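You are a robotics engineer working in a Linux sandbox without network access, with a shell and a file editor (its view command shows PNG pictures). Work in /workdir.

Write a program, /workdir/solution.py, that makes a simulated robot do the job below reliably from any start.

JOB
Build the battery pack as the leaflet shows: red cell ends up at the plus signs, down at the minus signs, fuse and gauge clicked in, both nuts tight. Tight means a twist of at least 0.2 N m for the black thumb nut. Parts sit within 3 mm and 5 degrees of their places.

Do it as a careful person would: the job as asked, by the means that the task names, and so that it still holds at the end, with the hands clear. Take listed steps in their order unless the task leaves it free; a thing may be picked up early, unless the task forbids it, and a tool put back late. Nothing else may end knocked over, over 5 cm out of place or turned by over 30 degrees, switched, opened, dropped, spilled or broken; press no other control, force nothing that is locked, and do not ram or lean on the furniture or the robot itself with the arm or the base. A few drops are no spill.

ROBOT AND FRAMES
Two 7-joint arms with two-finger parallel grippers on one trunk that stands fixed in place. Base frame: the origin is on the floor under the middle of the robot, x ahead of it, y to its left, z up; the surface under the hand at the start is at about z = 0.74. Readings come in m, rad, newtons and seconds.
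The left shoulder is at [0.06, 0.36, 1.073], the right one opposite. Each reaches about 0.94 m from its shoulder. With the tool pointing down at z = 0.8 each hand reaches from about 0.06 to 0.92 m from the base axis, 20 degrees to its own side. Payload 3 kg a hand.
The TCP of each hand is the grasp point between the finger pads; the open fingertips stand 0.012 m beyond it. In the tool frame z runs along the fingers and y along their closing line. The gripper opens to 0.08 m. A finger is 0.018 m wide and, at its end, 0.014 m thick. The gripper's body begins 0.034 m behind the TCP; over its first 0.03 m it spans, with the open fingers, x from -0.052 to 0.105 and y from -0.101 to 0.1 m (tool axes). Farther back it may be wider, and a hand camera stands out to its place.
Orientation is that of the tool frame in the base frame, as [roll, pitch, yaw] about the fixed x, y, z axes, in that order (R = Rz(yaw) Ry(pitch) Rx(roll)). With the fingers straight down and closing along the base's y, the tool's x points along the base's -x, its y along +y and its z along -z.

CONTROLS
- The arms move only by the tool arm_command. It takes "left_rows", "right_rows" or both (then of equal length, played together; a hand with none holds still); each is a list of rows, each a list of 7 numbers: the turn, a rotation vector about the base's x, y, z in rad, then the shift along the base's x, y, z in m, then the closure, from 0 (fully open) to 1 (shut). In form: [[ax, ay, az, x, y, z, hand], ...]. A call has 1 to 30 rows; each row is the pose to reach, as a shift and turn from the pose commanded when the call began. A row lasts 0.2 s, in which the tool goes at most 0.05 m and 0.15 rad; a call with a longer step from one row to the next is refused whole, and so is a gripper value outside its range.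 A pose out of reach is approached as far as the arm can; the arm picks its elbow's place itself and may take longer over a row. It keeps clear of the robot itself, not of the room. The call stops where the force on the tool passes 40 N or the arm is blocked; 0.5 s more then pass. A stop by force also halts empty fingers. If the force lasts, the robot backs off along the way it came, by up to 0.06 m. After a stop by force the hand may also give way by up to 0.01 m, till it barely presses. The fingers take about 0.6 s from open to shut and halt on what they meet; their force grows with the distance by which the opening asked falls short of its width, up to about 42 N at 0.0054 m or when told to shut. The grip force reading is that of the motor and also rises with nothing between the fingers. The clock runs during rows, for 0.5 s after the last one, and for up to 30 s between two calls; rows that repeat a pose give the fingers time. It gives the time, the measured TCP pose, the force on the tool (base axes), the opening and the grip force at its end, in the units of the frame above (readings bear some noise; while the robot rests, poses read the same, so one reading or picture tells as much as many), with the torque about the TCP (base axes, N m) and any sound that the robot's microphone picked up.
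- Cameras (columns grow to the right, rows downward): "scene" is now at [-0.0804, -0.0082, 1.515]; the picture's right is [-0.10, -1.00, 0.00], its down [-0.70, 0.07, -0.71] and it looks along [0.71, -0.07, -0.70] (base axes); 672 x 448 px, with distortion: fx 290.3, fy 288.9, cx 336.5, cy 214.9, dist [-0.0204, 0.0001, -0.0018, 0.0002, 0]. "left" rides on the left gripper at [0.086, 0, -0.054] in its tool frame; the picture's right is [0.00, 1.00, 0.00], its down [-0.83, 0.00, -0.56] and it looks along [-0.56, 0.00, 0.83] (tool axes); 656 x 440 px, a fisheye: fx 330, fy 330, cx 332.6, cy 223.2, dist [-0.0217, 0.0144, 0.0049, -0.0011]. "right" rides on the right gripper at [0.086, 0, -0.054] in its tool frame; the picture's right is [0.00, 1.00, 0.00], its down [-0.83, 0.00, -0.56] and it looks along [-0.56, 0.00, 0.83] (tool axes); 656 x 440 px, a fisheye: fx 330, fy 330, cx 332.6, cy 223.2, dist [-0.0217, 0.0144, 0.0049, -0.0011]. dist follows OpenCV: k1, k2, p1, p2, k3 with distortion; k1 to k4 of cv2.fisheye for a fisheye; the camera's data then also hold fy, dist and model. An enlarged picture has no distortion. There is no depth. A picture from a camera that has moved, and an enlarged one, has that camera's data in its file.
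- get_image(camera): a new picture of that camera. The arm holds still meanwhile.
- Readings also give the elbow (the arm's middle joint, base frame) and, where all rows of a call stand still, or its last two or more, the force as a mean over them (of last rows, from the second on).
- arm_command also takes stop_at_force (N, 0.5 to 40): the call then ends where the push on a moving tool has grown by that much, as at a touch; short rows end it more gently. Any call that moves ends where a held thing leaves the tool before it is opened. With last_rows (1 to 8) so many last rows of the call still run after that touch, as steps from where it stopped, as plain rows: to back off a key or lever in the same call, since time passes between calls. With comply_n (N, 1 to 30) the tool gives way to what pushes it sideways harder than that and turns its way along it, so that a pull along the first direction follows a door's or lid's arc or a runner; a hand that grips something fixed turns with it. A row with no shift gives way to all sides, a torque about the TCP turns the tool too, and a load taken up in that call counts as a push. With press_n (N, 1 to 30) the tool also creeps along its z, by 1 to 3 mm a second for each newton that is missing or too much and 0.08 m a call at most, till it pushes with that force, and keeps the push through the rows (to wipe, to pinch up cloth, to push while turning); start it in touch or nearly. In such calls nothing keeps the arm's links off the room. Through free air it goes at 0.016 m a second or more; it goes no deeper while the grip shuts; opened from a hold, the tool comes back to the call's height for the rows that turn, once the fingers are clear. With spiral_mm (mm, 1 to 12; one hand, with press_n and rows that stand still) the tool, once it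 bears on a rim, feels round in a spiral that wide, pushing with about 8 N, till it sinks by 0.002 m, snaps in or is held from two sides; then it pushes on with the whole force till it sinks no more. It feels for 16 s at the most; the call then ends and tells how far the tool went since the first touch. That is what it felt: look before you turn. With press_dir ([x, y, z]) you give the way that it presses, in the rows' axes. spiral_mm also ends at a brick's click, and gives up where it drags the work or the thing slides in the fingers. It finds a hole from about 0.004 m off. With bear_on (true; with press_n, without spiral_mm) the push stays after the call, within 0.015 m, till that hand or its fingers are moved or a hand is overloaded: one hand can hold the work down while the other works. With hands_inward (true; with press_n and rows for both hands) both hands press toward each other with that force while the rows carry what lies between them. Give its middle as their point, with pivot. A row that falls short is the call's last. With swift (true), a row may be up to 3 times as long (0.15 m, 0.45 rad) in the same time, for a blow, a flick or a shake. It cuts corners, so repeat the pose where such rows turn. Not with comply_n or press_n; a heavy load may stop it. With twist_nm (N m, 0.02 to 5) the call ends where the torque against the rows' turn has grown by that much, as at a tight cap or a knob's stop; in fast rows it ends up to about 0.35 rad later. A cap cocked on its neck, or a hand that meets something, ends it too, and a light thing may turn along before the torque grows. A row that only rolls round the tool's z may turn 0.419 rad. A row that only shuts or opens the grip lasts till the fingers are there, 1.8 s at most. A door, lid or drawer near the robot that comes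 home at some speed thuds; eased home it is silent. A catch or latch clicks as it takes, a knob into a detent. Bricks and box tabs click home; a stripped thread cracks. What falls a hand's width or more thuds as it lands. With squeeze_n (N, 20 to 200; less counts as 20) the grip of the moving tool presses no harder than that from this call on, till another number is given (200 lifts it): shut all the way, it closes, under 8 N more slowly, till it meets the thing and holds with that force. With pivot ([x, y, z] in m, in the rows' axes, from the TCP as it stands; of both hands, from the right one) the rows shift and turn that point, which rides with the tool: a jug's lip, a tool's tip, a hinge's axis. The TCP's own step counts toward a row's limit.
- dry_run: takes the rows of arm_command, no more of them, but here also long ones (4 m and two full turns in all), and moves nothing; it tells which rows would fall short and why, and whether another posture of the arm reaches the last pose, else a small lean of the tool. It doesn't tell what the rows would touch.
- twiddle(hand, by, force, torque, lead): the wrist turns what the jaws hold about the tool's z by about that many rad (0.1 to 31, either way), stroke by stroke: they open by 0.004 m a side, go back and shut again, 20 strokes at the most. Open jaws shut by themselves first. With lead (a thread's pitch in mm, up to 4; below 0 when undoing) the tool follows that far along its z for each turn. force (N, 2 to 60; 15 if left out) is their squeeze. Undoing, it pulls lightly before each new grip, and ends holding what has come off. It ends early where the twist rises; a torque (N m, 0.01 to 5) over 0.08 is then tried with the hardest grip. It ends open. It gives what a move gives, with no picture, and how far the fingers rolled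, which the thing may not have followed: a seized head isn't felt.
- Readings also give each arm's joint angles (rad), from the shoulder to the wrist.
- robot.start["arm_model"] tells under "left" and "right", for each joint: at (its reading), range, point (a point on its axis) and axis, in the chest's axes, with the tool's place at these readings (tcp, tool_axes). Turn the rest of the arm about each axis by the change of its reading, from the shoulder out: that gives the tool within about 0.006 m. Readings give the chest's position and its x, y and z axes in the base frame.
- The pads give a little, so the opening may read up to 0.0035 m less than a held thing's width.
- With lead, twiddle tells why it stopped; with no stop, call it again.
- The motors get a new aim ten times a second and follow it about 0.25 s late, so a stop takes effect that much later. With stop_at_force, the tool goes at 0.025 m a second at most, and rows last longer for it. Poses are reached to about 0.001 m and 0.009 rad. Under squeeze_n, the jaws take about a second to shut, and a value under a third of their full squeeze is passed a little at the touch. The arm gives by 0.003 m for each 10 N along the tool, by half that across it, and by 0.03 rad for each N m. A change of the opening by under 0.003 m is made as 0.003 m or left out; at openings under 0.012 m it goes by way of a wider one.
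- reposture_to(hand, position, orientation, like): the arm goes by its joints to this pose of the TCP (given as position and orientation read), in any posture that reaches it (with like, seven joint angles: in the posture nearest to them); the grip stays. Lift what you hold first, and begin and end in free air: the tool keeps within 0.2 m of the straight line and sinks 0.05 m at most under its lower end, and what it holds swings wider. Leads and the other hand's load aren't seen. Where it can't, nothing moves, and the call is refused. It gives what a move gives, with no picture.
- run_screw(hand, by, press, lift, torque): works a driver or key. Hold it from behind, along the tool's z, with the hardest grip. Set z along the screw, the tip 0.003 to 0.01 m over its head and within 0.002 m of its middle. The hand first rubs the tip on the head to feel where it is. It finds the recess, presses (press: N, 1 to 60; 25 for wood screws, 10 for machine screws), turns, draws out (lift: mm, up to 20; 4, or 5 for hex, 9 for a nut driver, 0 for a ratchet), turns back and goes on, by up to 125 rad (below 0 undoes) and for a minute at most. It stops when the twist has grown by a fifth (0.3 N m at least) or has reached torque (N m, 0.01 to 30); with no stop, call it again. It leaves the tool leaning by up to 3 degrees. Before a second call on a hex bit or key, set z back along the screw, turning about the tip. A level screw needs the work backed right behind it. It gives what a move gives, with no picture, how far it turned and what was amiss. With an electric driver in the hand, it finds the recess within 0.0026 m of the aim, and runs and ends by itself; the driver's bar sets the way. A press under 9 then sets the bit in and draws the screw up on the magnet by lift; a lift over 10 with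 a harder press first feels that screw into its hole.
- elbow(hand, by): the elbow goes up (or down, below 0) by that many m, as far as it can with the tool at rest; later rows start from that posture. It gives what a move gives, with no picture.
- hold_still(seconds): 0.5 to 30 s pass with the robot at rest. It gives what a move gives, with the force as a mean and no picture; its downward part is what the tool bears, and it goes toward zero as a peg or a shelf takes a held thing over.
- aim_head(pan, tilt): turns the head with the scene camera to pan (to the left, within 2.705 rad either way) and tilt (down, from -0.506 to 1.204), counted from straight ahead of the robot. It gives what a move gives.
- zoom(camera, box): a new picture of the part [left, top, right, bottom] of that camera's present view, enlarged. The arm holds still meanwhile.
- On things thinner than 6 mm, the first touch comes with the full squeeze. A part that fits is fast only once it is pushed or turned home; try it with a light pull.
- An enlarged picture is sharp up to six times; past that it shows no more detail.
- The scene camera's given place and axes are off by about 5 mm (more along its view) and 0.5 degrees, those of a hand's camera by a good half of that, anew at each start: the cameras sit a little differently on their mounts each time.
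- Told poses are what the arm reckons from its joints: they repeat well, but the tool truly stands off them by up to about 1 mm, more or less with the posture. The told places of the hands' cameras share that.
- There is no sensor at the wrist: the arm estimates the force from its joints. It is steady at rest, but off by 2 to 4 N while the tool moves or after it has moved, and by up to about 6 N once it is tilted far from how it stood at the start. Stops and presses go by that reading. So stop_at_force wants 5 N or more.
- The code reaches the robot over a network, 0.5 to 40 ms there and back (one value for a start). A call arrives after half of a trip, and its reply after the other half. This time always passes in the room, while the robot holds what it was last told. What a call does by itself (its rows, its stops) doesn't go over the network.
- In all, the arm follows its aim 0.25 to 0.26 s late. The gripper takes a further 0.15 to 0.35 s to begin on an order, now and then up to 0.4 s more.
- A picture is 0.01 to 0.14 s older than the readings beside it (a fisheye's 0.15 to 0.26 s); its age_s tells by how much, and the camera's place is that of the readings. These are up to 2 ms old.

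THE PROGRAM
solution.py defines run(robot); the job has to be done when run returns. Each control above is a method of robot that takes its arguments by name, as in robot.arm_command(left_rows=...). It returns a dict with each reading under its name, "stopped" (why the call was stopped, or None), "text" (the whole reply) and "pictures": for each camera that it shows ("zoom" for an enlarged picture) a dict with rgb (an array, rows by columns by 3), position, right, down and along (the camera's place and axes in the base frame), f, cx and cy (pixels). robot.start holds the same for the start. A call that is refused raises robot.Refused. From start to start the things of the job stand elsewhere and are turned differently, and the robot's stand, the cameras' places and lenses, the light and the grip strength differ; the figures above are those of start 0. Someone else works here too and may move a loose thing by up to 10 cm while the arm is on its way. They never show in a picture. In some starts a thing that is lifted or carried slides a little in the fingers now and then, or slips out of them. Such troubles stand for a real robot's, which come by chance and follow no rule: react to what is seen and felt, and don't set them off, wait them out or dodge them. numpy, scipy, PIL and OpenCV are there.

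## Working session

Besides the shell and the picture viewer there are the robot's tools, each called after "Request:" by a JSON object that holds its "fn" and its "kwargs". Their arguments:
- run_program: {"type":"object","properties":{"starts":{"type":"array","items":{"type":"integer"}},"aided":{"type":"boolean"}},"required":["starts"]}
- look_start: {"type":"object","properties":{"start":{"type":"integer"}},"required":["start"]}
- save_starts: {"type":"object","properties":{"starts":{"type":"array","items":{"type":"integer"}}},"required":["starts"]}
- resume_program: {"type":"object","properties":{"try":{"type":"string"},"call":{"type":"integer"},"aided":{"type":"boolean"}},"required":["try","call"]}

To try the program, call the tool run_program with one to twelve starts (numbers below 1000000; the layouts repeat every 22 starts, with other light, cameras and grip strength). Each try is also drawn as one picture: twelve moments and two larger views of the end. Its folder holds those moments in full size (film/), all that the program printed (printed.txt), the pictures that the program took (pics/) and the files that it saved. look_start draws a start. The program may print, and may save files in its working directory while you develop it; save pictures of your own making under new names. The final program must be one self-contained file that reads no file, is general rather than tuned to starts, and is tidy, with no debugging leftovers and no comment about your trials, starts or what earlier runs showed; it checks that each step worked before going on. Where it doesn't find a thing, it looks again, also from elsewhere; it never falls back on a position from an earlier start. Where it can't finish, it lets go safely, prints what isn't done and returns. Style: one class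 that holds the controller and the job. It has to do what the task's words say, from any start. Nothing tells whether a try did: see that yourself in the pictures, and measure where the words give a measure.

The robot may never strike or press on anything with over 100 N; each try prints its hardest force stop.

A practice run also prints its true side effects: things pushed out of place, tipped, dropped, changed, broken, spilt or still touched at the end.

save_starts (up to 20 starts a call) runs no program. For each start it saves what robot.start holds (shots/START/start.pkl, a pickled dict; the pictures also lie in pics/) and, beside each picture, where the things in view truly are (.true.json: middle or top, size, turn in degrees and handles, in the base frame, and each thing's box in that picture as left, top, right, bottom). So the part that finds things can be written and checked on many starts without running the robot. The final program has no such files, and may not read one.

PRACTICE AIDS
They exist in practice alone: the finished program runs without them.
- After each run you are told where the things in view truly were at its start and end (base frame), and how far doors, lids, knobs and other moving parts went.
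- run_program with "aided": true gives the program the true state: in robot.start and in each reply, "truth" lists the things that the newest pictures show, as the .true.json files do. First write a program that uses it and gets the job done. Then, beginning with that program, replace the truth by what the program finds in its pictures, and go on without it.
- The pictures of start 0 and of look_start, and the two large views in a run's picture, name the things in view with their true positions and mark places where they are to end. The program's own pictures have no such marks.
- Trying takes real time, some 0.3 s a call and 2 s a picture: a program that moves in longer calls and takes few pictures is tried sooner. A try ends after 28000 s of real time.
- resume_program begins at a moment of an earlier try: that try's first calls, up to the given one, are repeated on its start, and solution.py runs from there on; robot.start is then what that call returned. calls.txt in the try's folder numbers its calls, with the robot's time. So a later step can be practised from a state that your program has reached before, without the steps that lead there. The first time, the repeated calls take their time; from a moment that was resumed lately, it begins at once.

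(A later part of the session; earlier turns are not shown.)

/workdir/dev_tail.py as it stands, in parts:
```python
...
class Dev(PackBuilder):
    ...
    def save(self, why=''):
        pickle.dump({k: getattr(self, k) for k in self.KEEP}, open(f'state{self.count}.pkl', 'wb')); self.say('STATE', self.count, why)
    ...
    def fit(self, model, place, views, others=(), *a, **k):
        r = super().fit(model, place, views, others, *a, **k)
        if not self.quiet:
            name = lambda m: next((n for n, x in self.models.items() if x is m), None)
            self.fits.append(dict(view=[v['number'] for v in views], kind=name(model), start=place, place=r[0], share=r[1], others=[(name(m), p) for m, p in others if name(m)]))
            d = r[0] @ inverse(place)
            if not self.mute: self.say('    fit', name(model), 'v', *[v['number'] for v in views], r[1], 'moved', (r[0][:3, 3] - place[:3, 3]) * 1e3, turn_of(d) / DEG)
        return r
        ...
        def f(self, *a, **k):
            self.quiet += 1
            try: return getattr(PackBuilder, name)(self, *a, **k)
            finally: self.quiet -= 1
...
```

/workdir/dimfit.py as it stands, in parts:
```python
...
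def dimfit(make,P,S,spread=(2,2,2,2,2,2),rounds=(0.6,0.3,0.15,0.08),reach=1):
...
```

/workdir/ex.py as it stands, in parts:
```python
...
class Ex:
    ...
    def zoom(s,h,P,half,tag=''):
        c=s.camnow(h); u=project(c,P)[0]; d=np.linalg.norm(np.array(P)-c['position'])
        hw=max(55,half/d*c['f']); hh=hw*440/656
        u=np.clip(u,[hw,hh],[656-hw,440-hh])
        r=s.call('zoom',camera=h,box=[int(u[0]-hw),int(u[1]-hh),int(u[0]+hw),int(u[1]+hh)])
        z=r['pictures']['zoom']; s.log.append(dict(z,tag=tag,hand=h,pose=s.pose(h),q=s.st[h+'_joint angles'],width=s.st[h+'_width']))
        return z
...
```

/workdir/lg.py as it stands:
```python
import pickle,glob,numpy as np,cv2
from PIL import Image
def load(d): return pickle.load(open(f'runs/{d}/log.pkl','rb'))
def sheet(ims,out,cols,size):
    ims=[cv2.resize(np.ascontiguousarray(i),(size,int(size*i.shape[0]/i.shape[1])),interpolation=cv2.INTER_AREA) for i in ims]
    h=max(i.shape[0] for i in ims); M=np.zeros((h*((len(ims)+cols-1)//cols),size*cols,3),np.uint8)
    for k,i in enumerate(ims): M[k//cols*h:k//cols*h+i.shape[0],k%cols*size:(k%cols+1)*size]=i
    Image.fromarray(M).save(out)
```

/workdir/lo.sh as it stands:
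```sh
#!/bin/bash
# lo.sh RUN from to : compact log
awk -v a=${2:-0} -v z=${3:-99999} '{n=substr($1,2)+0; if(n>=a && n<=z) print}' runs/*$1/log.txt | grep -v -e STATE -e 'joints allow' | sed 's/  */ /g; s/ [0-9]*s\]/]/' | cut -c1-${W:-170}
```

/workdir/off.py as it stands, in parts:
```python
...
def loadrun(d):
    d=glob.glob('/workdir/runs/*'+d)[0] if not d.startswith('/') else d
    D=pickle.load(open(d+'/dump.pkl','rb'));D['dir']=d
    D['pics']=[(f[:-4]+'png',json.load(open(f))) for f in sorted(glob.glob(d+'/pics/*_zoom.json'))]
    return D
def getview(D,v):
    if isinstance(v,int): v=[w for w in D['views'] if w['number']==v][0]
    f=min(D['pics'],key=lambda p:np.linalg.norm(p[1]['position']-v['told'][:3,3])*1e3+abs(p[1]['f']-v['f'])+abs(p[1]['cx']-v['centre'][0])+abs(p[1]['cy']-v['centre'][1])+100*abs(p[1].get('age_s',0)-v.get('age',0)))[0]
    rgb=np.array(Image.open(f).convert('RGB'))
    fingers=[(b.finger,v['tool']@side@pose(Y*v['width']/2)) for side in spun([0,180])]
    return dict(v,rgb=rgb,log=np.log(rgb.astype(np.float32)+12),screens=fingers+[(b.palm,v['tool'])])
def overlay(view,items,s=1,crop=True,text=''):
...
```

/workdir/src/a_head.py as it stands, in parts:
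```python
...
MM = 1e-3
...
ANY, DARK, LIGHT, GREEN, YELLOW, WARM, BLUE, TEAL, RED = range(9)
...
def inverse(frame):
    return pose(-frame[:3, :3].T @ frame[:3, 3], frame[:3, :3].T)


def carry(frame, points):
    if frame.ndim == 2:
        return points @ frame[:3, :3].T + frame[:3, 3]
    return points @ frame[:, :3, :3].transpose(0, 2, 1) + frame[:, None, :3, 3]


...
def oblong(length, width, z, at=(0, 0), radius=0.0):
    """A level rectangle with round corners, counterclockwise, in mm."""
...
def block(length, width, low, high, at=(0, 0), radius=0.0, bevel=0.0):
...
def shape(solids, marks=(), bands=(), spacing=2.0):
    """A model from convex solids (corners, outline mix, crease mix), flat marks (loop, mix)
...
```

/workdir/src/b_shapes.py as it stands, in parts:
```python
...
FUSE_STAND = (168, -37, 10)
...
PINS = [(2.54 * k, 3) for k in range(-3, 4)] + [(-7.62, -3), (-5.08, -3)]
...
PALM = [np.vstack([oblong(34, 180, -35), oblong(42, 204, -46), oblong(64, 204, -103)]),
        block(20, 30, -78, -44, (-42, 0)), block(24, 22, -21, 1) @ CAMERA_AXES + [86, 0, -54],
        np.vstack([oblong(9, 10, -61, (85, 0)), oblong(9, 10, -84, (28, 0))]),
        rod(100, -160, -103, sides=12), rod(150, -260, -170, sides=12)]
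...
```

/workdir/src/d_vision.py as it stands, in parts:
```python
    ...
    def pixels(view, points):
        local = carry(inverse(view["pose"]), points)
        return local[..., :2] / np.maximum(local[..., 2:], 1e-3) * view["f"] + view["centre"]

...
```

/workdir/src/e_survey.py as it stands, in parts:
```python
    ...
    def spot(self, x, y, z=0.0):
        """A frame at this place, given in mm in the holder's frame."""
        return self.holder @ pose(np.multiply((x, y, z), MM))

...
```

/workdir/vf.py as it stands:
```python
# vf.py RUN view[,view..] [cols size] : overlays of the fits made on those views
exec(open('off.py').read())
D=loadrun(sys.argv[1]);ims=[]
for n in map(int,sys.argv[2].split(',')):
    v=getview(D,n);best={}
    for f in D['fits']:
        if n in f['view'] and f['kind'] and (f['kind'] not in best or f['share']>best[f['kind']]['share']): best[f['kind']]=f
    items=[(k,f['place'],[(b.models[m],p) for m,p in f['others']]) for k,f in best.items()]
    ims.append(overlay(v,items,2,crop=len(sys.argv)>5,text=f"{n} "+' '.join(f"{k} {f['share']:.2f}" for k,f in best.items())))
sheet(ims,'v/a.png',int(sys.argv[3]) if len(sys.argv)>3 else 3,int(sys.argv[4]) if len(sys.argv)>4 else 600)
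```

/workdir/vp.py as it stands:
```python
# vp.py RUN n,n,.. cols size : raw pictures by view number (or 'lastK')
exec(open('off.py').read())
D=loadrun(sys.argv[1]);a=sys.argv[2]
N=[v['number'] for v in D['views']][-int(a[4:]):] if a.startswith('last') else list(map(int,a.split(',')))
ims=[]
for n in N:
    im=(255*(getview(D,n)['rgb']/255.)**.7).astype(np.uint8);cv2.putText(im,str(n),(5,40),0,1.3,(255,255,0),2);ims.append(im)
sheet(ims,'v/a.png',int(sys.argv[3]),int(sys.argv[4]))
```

```bash
cd /workdir && export OMP_NUM_THREADS=1 && W=230 ./lo.sh 021_start8 276 384 | grep -v 'fit fuse' | head -70; ./lo.sh 021_start8 592 620
```

```text
[277] jaws 21.00 -> 21.20
[280] fit gauge v 280 0.73 moved [ 1. 0.1 -0.1] [-0.1 -0. -0.4]
[280] confirm True
[280] HOP fuse right stage rough cost 9.81 lean 8 7 from [197.6 -26.1 3.4] tilt 89.5 yaw 138.7 real 13
[285] lower short -0.04 xy [ 0.3 -0.1] F [ 0.5 -0.3 1.2]
[286] lower short 1.16 xy [ 0.2 -0.3] F [ 0.4 -0.3 1.7]
[288] reply: the force on the tool passed its limit at 40 N (the readings are from after the stop) {}
[288] jaws 0.00 -> 0.00
[289] jaws 33.19 -> 33.10
[290] ended [197.9 -26.2 3.4] tilt 89.5 yaw 138.1 
[290] HOP fuse right stage rough cost 10.54 lean 6 7 from [197.9 -26.2 3.4] tilt 89.5 yaw 138.1 real 29
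[292] FORGET fuse [197.9 -26.2 3.4] tilt 89.5 yaw 138.1
[298] study fuse [184.2 -24.9 3.4] tilt 89.0 yaw 100.2 0.77
[298] now fuse [184.2 -24.9 3.4] tilt 89.0 yaw 100.2 missing []
[298] ended [197.9 -26.2 3.4] tilt 89.5 yaw 138.1 
[298] HOP fuse right stage cost 10.30 lean 1 0 from [184.2 -24.9 3.4] tilt 89.0 yaw 100.2 real 44
[302] lower short -0.38 xy [-0.1 0.3] F [0.8 0.8 0.6]
[303] lower STOP short 1.12 xy [ 0.3 -0.1] F [ 1. -0.1 1.3]
[305] jaws 0.00 -> 18.00
[307] grip fuse v 307 best 0.77 n 1 moved [-0.2 -0.4 -0.9] [-1. 0.9 0.2]
[309] lower STOP short 5.95 xy [0.1 0. ] F [0.8 0.4 1. ]
[310] jaws 26.60 -> 27.00
[312] confirm True
[312] ended [ 69.3 -90.3 2.8] tilt 89.6 yaw 60.1 
[312] HOP fuse left nest cost 6.60 lean 46 38 from [ 69.3 -90.3 2.8] tilt 89.6 yaw 60.1 real 70
[317] lower short 0.59 xy [0.5 0.3] F [ 1.3 -1.1 -0.7]
[318] lower STOP short 2.99 xy [ 0.8 -0.1] F [ 1.1 -1.9 1.4]
[320] jaws 0.00 -> 18.30
[322] grip fuse v 322 best 0.85 n 1 moved [ 0.7 -0.3 -0.4] [-0.2 -3.1 -0.1]
[323] line_up 0.70 tip [-0.6 3. 6.1] [-2.1 0. 1.3] values [-0.2 0.8 -0.4 -0. -0. 0. -0.5 -0. 0. -0.1 1. 0.9 0. 0. 0. 0. 0. 0. ]
[328] line_up 0.65 tip [0.2 2.9 2.6] [ 1. -0.2 -5.5] values [ 1.2 -0. -0.2 0. 0.4 0.2 -0.3 0. 0.4 -0.4 1.7 -5.2 0. 0.3 1.3 -0.1 0.1 0.1]
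[331] line_up 0.66 tip [-0.7 1.8 0.5] [ 0.1 0.2 -0.1] values [ 0.2 0.1 0. -0. 0.1 0. 0.2 0.1 -0.2 0. 0.2 0. -0.3 0.3 1.2 -0.1 -0. 0. ]
[340] fed 6.3:2(0.2,0) 5.3:1(0.3,-0) 4.6:1(-0.6,-0) 3.5:1(-0.4,-1) 3.2:2(0.4,-0) 3.2:4(0.4,1) 3.1:5(0.2,2) 3.1:6(0.1,2)
[340] feed -> False
[343] line_up 0.66 tip [-0.4 1.1 -0.8] [-0.5 -0.2 -0.1] values [ 0. -0. -0. -0. 0.2 0. -0.3 -0.2 0.1 0.1 -0.2 -0. -0.3 0.4 1.3 -0.1 0. 0. ]
[346] line_up 0.66 tip [ 0.2 0.4 -0.6] [ 0.1 -0.2 0.5] values [ 0.4 0. 0. 0.1 0. -0. 0.6 0.2 -0.1 0. 0.2 0.2 -0.6 0.2 1.2 -0. -0.1 0. ]
[354] fed 6.3:0(0.3,0) 5.3:1(0.2,1) 4.9:0(-0.3,0) 3.8:1(-0.3,-0) 3.3:2(-0.3,1) 3.1:3(0.2,-0) 3.1:5(0.2,-0)
[354] feed -> False
[357] line_up 0.66 tip [-0.1 0.6 0. ] [-0.6 -0.2 -0. ] values [-0.6 -0. -0. -0. 0.1 0. -0.5 -0.3 -0.1 0. -0.2 -0.1 -0. 0.4 1.3 -0.1 0. 0. ]
[360] line_up 0.64 tip [-0.2 0.7 0.1] [-0.1 0.1 -0.1] values [ 0.2 -0.1 0.2 -0. 0.1 0.1 0.2 -0.1 0.2 0. 0.1 0.1 -0.2 0.6 1. -0.1 -0. 0.1]
[368] fed 6.4:0(0.0,-1) 5.2:1(0.2,-1) 4.3:1(-0.1,-1) 4.4:1(-0.1,-1) 3.4:1(-0.1,-0) 3.3:3(0.0,-0) 3.2:5(0.0,-0)
[368] feed -> False
[371] line_up 0.67 tip [0.4 0.6 0.5] [0.1 0.3 0. ] values [ 0.2 0.3 -0.5 -0. -0.1 0. -0.1 0.2 -0.2 -0.1 0.1 0.1 -0.4 0.4 1.4 -0.1 -0.1 0. ]
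[374] line_up 0.66 tip [0.4 0.7 0.4] [-0.1 -0.2 0.2] values [ 0.1 0.2 0.2 0. 0.1 -0. 0.1 0.2 0. -0. 0.1 0.2 -0.5 -0. 1.4 -0.1 -0.1 0. ]
[382] fed 6.3:0(-0.1,-1) 5.2:0(-0.3,-0) 4.2:1(0.0,-0) 4.3:1(0.0,0) 3.3:1(-0.3,-0) 3.3:3(0.1,0) 3.2:5(0.1,-0)
[382] feed -> False
[384] PARK
[592] study fuse [ 13.1 -83.5 3. ] tilt 89.0 yaw 150.5 0.75
[592] now fuse [ 13.1 -83.5 3. ] tilt 89.0 yaw 150.5 missing []
[592] ended [ 10.3 -89.9 6.6] tilt 9.7 yaw -29.6 
[592] HOP hood right goal cost 0.00 lean 0 0 from [234.7 53.3 0.5] tilt 0.0 yaw -0.0 real 498
[594] fit hood v 594 0.94 moved [ 0.4 0.1 -0.1] [0.1 0.2 0. ]
[596] lower short -0.45 xy [ 0. -0.2] F [0.3 0.8 0.2]
[597] lower short -0.35 xy [-0.5 -0.1] F [ 0. -0.4 -0.9]
[598] jaws 0.00 -> 57.40
[600] grip hood v 600 best 0.82 n 1 moved [ 0.1 -0.3 -0.3] [ 0.3 -0. 0.3]
[600] fit holder v 600 0.83 moved [ 1.8 0.5 -0.3] [ 0.1 -0.1 0.1]
[602] lower STOP short 5.34 xy [-0.3 0. ] F [1. 0.2 1.2]
[603] reply: it sank and bears again, or is held from two sides {}
[603] press 8 {'spiral_mm': 3} moved [-1.3 -1.2 0. ] F [ 3.5 -1.9 0.7]
[605] grip hood v 605 best 0.82 n 1 moved [ 0. -0.2 -0.3] [-0.1 0.1 -0.1]
[605] fit holder v 605 0.86 moved [ 1.4 -0.1 -0.5] [ 0.1 -0. 0.2]
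[607] lower STOP short 5.75 xy [0.1 0.2] F [ 0.5 -0.4 -0.7]
[608] reply: it sank and bears again, or is held from two sides {}
[608] press 8 {'spiral_mm': 3} moved [-0.9 -1. 0.5] F [2. 2.3 0.1]
[610] grip hood v 610 best 0.83 n 1 moved [0.2 0. 0.3] [ 0. -0.1 -0. ]
[610] fit holder v 610 0.79 moved [ 1.6 -0.1 -0.4] [ 0. -0.1 0.2]
[612] lower STOP short 5.37 xy [-0.2 0.1] F [ 0.6 -0.4 1.1]
[613] reply: it sank and bears again, or is held from two sides {}
[613] press 8 {'spiral_mm': 3} moved [-0.7 -1. 0.3] F [2.1 1.8 0.3]
[615] grip hood v 615 best 0.82 n 1 moved [-0.3 -0.3 0. ] [0. 0.1 0. ]
[615] fit holder v 615 0.84 moved [ 1.3 0.1 -0.4] [ 0.1 -0.1 0.2]
[617] lower STOP short 5.40 xy [-0.2 0.2] F [-0.5 -0.1 0. ]
[618] reply: it sank and bears again, or is held from two sides {}
[618] press 8 {'spiral_mm': 3} moved [-1.5 -0.9 0.6] F [3.7 4. 0.5]
[619] PARK
```

```bash
cd /workdir && export OMP_NUM_THREADS=1 && python vp.py 021_start8 282,292,322,327,328,373,374,600 4 450; cp v/a.png v/b.png; python vf.py 021_start8 373,374,346,345 4 450 crop
```

```text
Traceback (most recent call last):
  File "/workdir/vp.py", line 7, in <module>
    im=(255*(getview(D,n)['rgb']/255.)**.7).astype(np.uint8);cv2.putText(im,str(n),(5,40),0,1.3,(255,255,0),2);ims.append(im)
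             ~~~~~~~^^^^^
  File "<string>", line 14, in getview
IndexError: list index out of range
```

View /workdir/v/b.png

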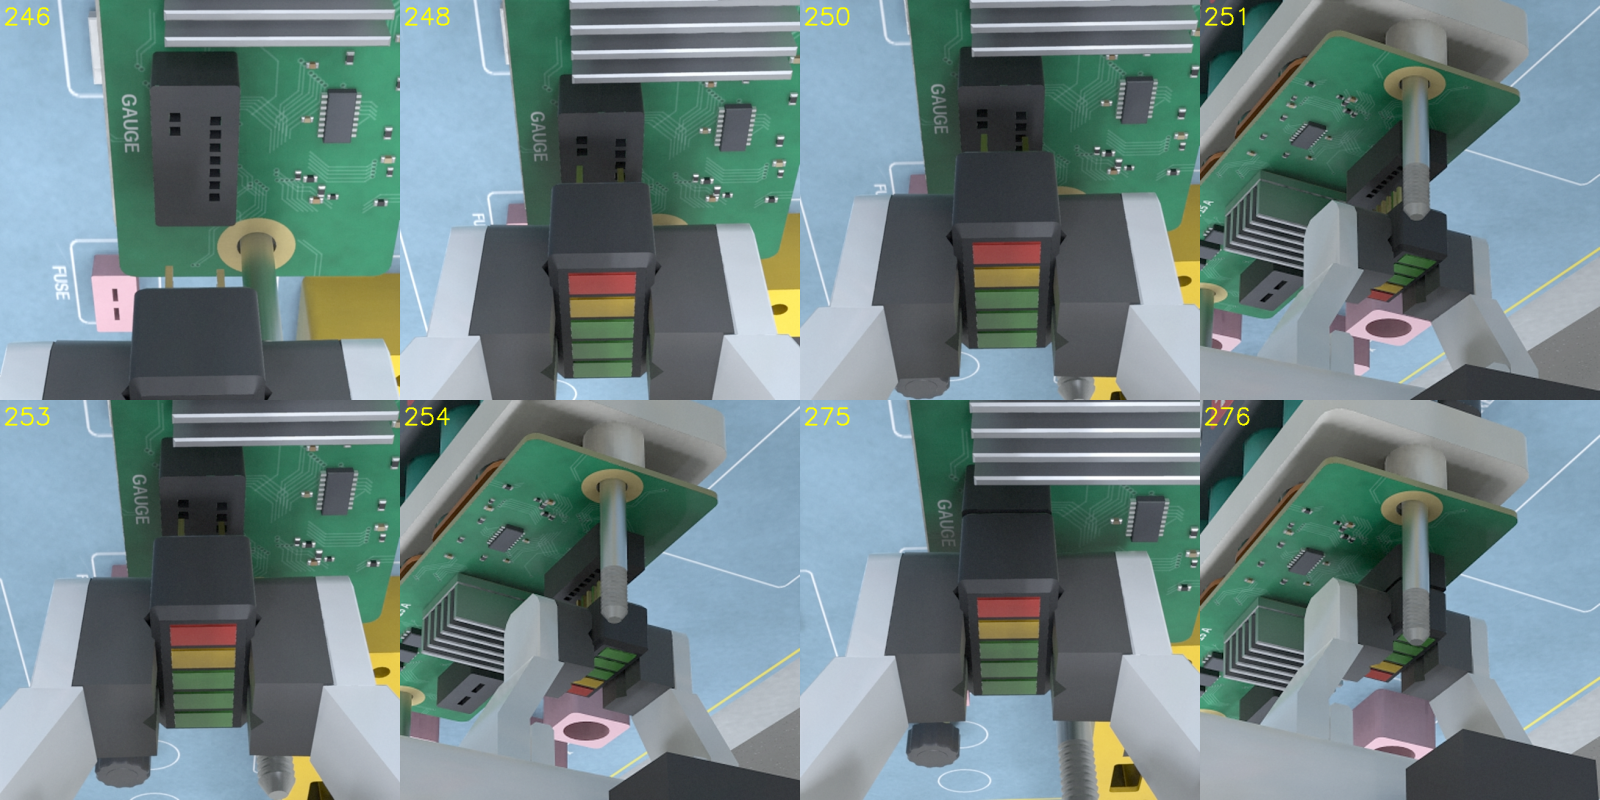

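```bash
cd /workdir && export OMP_NUM_THREADS=1 && sed -i "s/if isinstance(v,int): v=\[w for w in D\['views'\] if w\['number'\]==v\]\[0\]/if isinstance(v,int): v=min(D['views'],key=lambda w:abs(w['number']-v))/" off.py && python vp.py 021_start8 283,292,322,327,328,373,374,600 4 450
```

```text
(no output)
```

View /workdir/v/a.png

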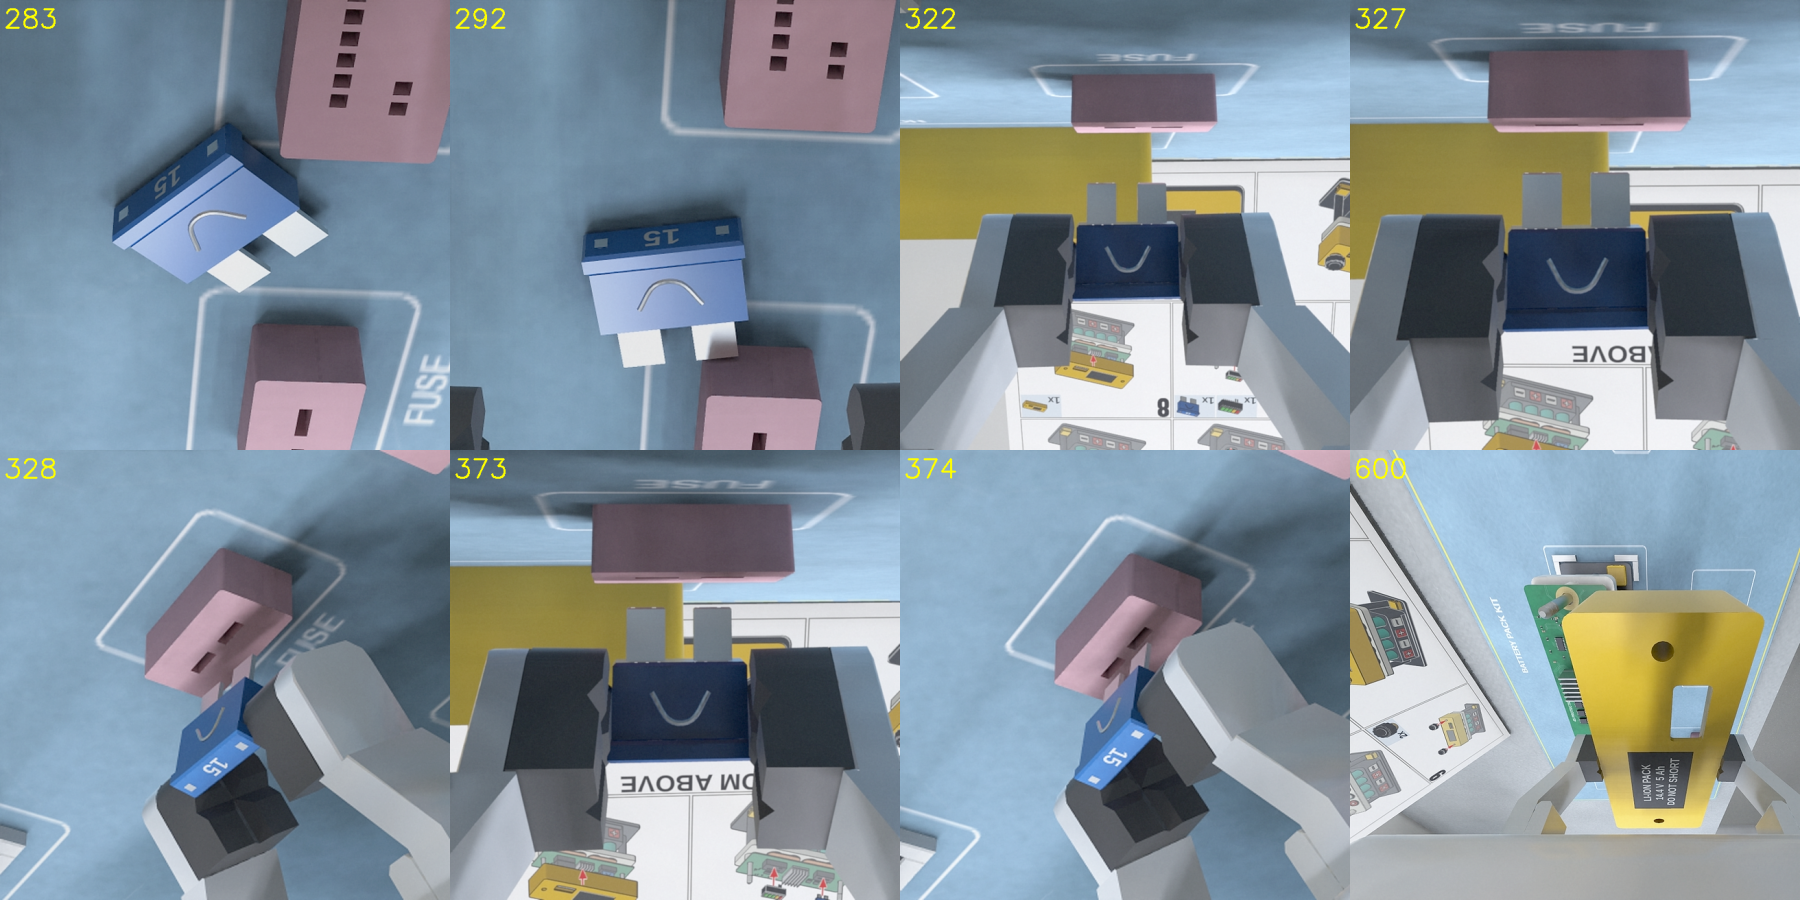

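```bash
cd /workdir && export OMP_NUM_THREADS=1 && W=200 ./lo.sh 021_start8 384 580 | grep -e HOP -e fed; cat > p7.py <<'EOF'
exec(open('off.py').read())
D=loadrun('021_start8');H=inverse(D['holder'])
for n in (373,470,567):
    v=min([w for w in D['views'] if w['hand']==[x for x in D['views'] if x['number']==n][0]['hand']] if any(x['number']==n for x in D['views']) else D['views'],key=lambda w:abs(w['number']-n))
    t=H@v['tool'];print(v['number'],v['hand'],'tcp',t[:3,3]*1e3,'cam',(H@v['pose'])[:3,3]*1e3,'lean',np.degrees(np.arccos(-t[2,2])),[ (carry(t,s*MM)[:,2].min()*1e3).round(1) for s in PALM])
print([(v['number'],v['hand']) for v in D['views'] if 465<v['number']<480 or 560<v['number']<575])
EOF
python p7.py
```

```text
[395] HOP fuse left stage cost 9.79 lean 15 15 from [-186.6 3.3 3. ] tilt 89.7 yaw 31.0 real 207
[409] HOP fuse left nest cost 7.17 lean 46 38 from [-190.4 9.5 2.6] tilt 89.7 yaw -119.4 real 234
[437] fed 6.0:1(0.3,0) 4.9:2(0.4,0) 5.0:3(-1.0,0) 3.9:1(-0.0,0) 3.3:2(-0.2,-0) 3.3:4(-0.2,-0) 3.2:5(-0.2,-1) 3.0:7(0.2,-3)
[453] fed 6.0:1(-0.0,1) 5.2:1(-0.0,1) 5.3:2(-0.1,1) 4.2:2(-0.0,1) 3.3:1(-0.0,1) 3.2:3(0.1,1) 3.2:5(0.1,1) 3.2:5(0.1,1) 3.1:7(0.1,0)
[467] fed 5.6:3(-0.3,0) 5.7:3(-0.3,0) 4.7:3(0.0,1) 3.7:2(-0.1,1) 2.9:2(0.1,1) 2.8:4(0.1,1) 2.8:6(0.1,0)
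[481] fed 6.4:1(-0.1,-0) 5.7:1(-0.1,0) 4.4:2(-0.0,1) 3.4:2(-0.0,1) 3.4:2(-0.1,1) 3.0:3(-0.0,1) 3.0:6(-0.0,0)
[494] HOP fuse left stage cost 9.79 lean 15 15 from [-187.1 3.5 3. ] tilt 89.6 yaw -149.6 real 354
[508] HOP fuse left nest cost 7.16 lean 46 38 from [-189.6 9.4 2.3] tilt 89.7 yaw 59.8 real 378
[536] fed 5.9:2(0.3,-0) 5.1:2(-0.2,1) 5.3:2(-0.1,1) 3.4:1(0.2,0) 3.1:3(0.2,-0) 3.1:4(0.1,-0) 3.1:5(0.2,-0) 3.0:7(0.2,-0)
[550] fed 5.9:1(-0.2,1) 4.8:2(-0.1,0) 5.0:2(-0.1,0) 3.9:1(-0.2,0) 3.2:2(-0.3,1) 3.2:4(0.7,1) 3.2:6(0.7,-0)
[564] fed 6.3:1(-0.2,0) 5.3:1(-0.1,1) 4.2:2(-0.1,1) 4.3:1(0.0,1) 3.2:3(0.2,1) 3.1:4(0.1,1) 3.1:6(0.1,1)
[578] fed 6.1:1(0.5,1) 4.8:2(0.5,0) 5.0:1(-0.5,1) 3.4:2(0.6,1) 3.4:3(-0.0,1) 3.4:4(-0.1,1) 3.4:6(-0.1,0)
373 left tcp [167.19 -45.64  32.28] cam [ 174.13 -140.87   19.46] lean 36.97184714889598 [np.float64(49.4), np.float64(86.6), np.float64(12.9), np.float64(27.2), np.float64(84.5), np.float64(123.0)]
470 right tcp [260.94  14.13 163.85] cam [351.5   68.76 180.  ] lean 24.092959226573054 [np.float64(188.5), np.float64(217.0), np.float64(168.1), np.float64(183.0), np.float64(237.5), np.float64(288.4)]
567 right tcp [278.25  23.94 147.76] cam [369.55  79.69 149.24] lean 31.999133875825038 [np.float64(168.1), np.float64(202.0), np.float64(137.5), np.float64(152.0), np.float64(208.6), np.float64(252.2)]
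[(469, 'left'), (470, 'right'), (472, 'left'), (473, 'right'), (566, 'left'), (567, 'right'), (569, 'left'), (570, 'right')]
```

```bash
cd /workdir && cat > solution.py <<'EOF'
import numpy as np
from PIL import Image
def run(robot):
    s=robot.start
    print(s['left_position'],s['left_ft_force'],s['left_ft_torque'])
    for cam,box in (('left',[230,120,430,320]),('right',[230,100,430,300]),('right',[0,0,440,440])):
        robot.zoom(camera=cam,box=box)
    robot.get_image(camera='right')
    r=robot.arm_command(left_rows=[[0,0,0,0,0,0.003,1.0]]*3)
    print(r['left_position'],r['left_ft_force'],r['left_ft_torque'])
EOF
```

```text
(no output)
```

Request:
{"fn": "resume_program", "kwargs": {"try": "021_start8", "call": 382}}

```text
start 8: the program ran to its end; ended at 635 s after 5 calls; force stops 1, the hardest at 40 N; side effects: pack fuse is still touched; picture: runs/022_start8/film.png
truly, at the start (base frame, m): pack cell middle [0.488, 0.271, 0.78], turned 107.0 degrees; pack cell middle [0.55, 0.231, 0.78], turned -90.0 degrees; pack cell middle [0.55, 0.177, 0.78], turned -90.0 degrees; pack cell middle [0.566, 0.097, 0.78], turned 4.0 degrees; pack cell middle [0.612, 0.285, 0.78], turned -90.0 degrees; pack cell middle [0.612, 0.231, 0.78], turned -90.0 degrees; pack cell middle [0.637, 0.164, 0.78], turned 173.0 degrees; pack cell middle [0.612, 0.123, 0.78], turned -90.0 degrees; cell frame middle [0.708, 0.204, 0.758], turned -90.0 degrees; link plate middle [0.585, 0.033, 0.753], turned -42.0 degrees; link plate middle [0.756, 0.071, 0.753], turned -91.0 degrees; protection board middle [0.532, -0.405, 0.758], turned 68.0 degrees; pack hood middle [0.728, -0.285, 0.764], turned -90.0 degrees; pack fuse middle [0.65, -0.25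, 0.751], turned 49.0 degrees; gauge module middle [0.702, -0.393, 0.754], turned 70.0 degrees; black thumb nut middle [0.627, -0.329, 0.756], turned 28.0 degrees
truly, at the end (base frame, m): pack cell middle [0.687, -0.085, 0.786], turned -104.0 degrees; pack cell middle [0.664, -0.086, 0.786], turned -60.0 degrees; cell frame middle [0.676, -0.05, 0.818], turned 90.0 degrees; protection board middle [0.676, -0.049, 0.836], turned -90.0 degrees; pack hood middle [0.728, -0.285, 0.764], turned -90.0 degrees; pack fuse middle [0.64, -0.217, 0.767], turned 91.0 degrees; gauge module middle [0.665, -0.083, 0.842], turned -90.0 degrees; black thumb nut middle [0.627, -0.329, 0.756], turned 28.0 degrees; black thumb nut middle [0.727, -0.444, 0.749], turned -111.0 degrees; cell cradle middle [0.676, -0.05, 0.806], turned -90.0 degrees; pack kit board middle [0.65, -0.05, 0.755], turned -90.0 degrees; battery pack leaflet middle [0.958, -0.09, 0.873], turned -89.0 degrees
[0.6291, -0.2182, 0.7757] [-0.4, -0.1, 5.3] [-0.07, -0.05, 0.05]
[0.6292, -0.2182, 0.7766] [0.1, -1.1, 0.6] [-0.07, -0.07, -0.09]
```

```bash
cd /workdir && ls runs/022_start8/pics | tail -12 && python - <<'EOF'
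import glob,numpy as np
from PIL import Image
from lg import sheet
F=sorted(glob.glob('/workdir/runs/022_start8/pics/*.png'))[-4:]
sheet([np.array(Image.open(f).convert('RGB')) for f in F],'v/a.png',4,480)
EOF
```

```text
430_zoom.json
430_zoom.png
431_zoom.json
431_zoom.png
432_zoom.json
432_zoom.png
433_right.json
433_right.png
```

View /workdir/v/a.png

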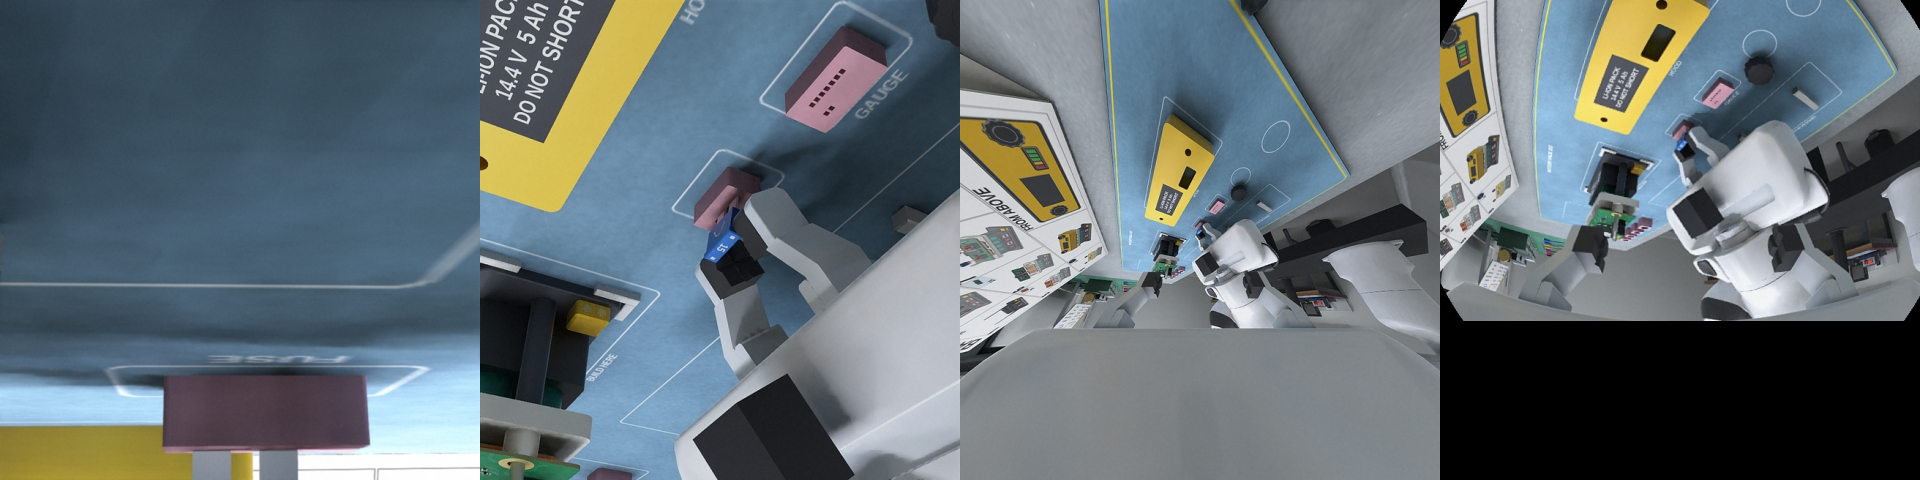

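```bash
cd /workdir && export OMP_NUM_THREADS=1 && python vf.py 021_start8 373,374 2 640; python - <<'EOF'
import glob,numpy as np,cv2
from PIL import Image
a=np.array(Image.open('/workdir/runs/022_start8/pics/431_zoom.png').convert('RGB'))[200:400,250:450]
a=cv2.resize(a,(640,640),interpolation=cv2.INTER_CUBIC)
b=np.array(Image.open('/workdir/v/a.png').convert('RGB'))
Image.fromarray(np.hstack([a,b[:640]])).save('/workdir/v/a.png')
EOF
```

```text
(no output)
```

View /workdir/v/a.png

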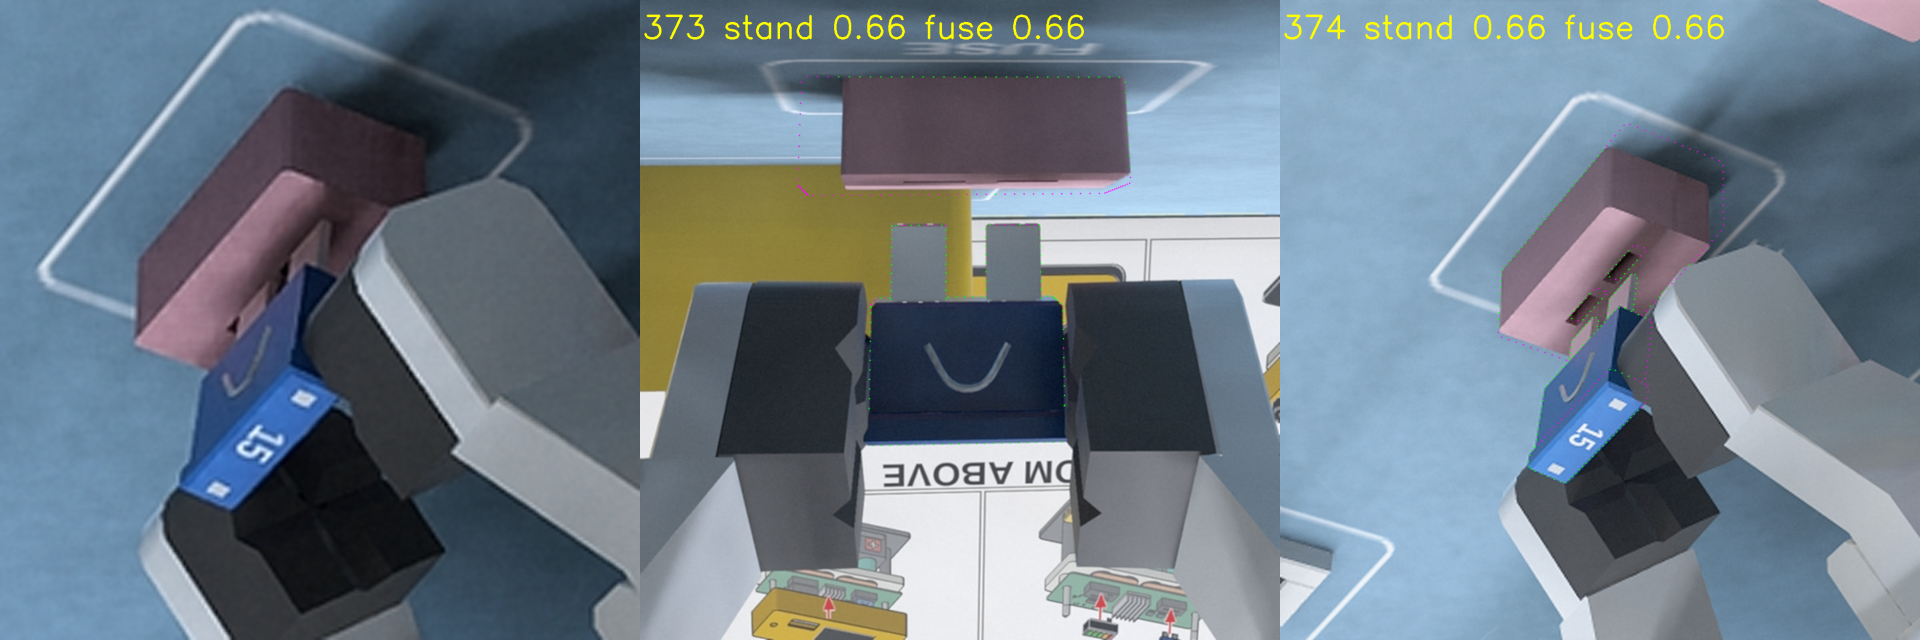

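```bash
cd /workdir && export OMP_NUM_THREADS=1 && cat > p6.py <<'EOF'
exec(open('dimfit.py').read())
def make(L=27,W=12,H=10,r=.8,sl=6.2,sw=1.7,sp=4.6):
    return shape([(block(L,W,-H,0,radius=r), WARM, None)], [(oblong(sl,sw,0,(k*sp,0)), DARK) for k in (1,-1)], spacing=1)
D=loadrun('021_start8');b.holder=D['holder']
fu={f['view'][0]:f['place'] for f in D['fits'] if f['kind']=='fuse' and len(f['view'])==1}
S=[]
for n in (283,292,322,327,328,373,374,470,567,297,298):
    v=getview(D,n);o=[(b.models['fuse'],fu[v['number']])] if v['number'] in fu else []
    p,s=b.fit(make(),b.spot(*FUSE_STAND),[v],o,(3,3,1,.3,.3,1),4);S.append((v,p,o))
P=dimfit(make,dict(L=27,W=12,H=10,r=.8,sl=6.2,sw=1.7),S,(2,2,1,.3,.3,1),rounds=(.6,.3,.15,.1),reach=2)
m=make(**P);ims=[]
for v,p,o in S:
    q,s=b.fit(m,p,[v],o,(2,2,1,.3,.3,1),2);ims.append(overlay(v,[(m,q,o)],2,text=f'{s:.2f}'));print(v['number'],round(s,2),(inverse(b.holder)@q)[:3,3]*1e3)
sheet(ims[:8],'v/a.png',4,400)
EOF
python p6.py
```

```text
0.6 0.519 {'L': 27, 'W': 12.6, 'H': 10, 'r': 0.8, 'sl': 6.8, 'sw': 1.7}
0.3 0.583 {'L': 27, 'W': 13.2, 'H': 9.7, 'r': 0.5, 'sl': 7.1, 'sw': 1.7}
0.15 0.801 {'L': 27, 'W': 13.95, 'H': 9.25, 'r': 0.65, 'sl': 6.2, 'sw': 1.7}
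0.1 0.815 {'L': 26.9, 'W': 13.95, 'H': 9.05, 'r': 0.75, 'sl': 6.1, 'sw': 1.7}
283 0.47 [172.28 -36.09   9.93]
292 0.85 [165.29 -36.09  10.03]
322 0.79 [164.54 -36.29   8.48]
327 0.78 [165.26 -36.86   8.88]
328 0.98 [165.34 -36.19  10.38]
373 0.8 [164.94 -36.62   8.86]
374 0.92 [165.09 -36.33  10.31]
470 0.99 [165.16 -36.42  10.3 ]
567 0.97 [165.5  -36.13  10.52]
296 0.43 [171.84 -36.41   9.82]
298 0.99 [164.42 -36.1    9.76]
```

View /workdir/v/a.png

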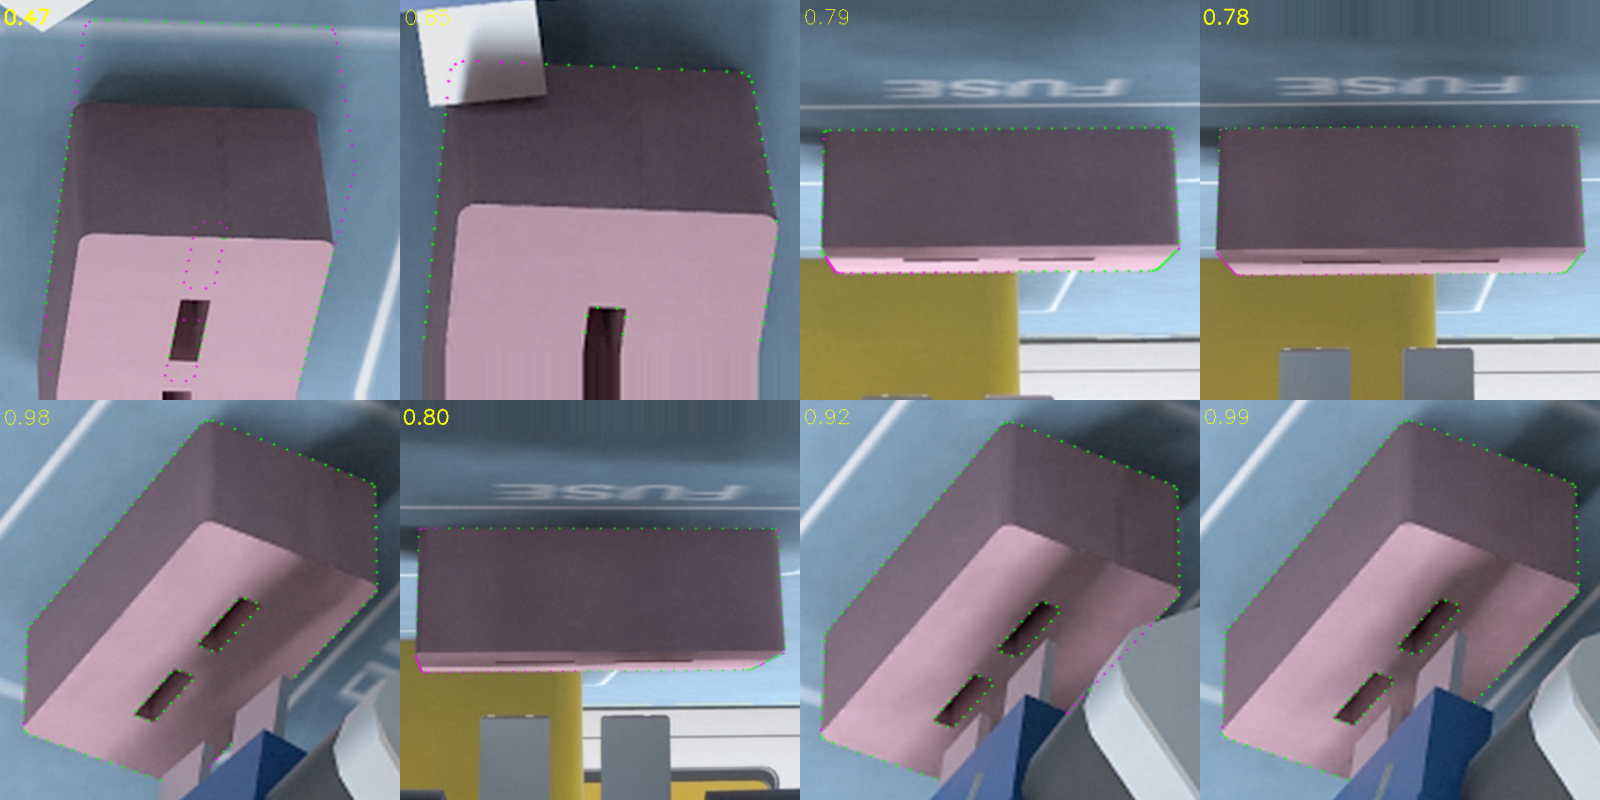

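```bash
cd /workdir && export OMP_NUM_THREADS=1 && cat > p6.py <<'EOF'
exec(open('dimfit.py').read())
def make(L=35,W=17,H=9,r=.8):
    return shape([(block(L,W,-H,0,radius=r), WARM, None)], [(oblong(1.7,1.7,0,at), DARK) for at in PINS], spacing=1)
D=loadrun('021_start8');b.holder=D['holder'];S=[]
V=[w for w in D['views'] if w['number']<600]
for w in V:
    u=b.pixels(w,b.spot(235,-36,9)[:3,3])
    if abs(u-328).max()<230 and len(S)<6:
        v=getview(D,w);p,s=max((b.fit(make(),b.spot(x,-36,9.4),[v],[],(3,3,1,.3,.3,1),4) for x in (229,232,235,238)),key=lambda r:r[1]);S.append((v,p,[]))
P=dimfit(make,dict(L=35,W=17,H=9),S,(2,2,1,.3,.3,1),rounds=(1,.6,.3,.15),reach=2)
m=make(**P);ims=[]
for v,p,o in S:
    q,s=b.fit(m,p,[v],o,(2,2,1,.3,.3,1),2);ims.append(overlay(v,[(m,q,o)],2,text=f'{s:.2f}'));print(v['number'],round(s,2),(inverse(b.holder)@q)[:3,3]*1e3)
sheet(ims[:4],'v/a.png',4,300)
EOF
python p6.py
```

```text
1 0.731 {'L': 37, 'W': 16, 'H': 10}
0.6 0.761 {'L': 36.4, 'W': 16, 'H': 10}
0.3 0.766 {'L': 36.1, 'W': 16, 'H': 9.7}
0.15 0.767 {'L': 36.25, 'W': 16, 'H': 9.7}
294 0.76 [234.77 -35.84   7.69]
```

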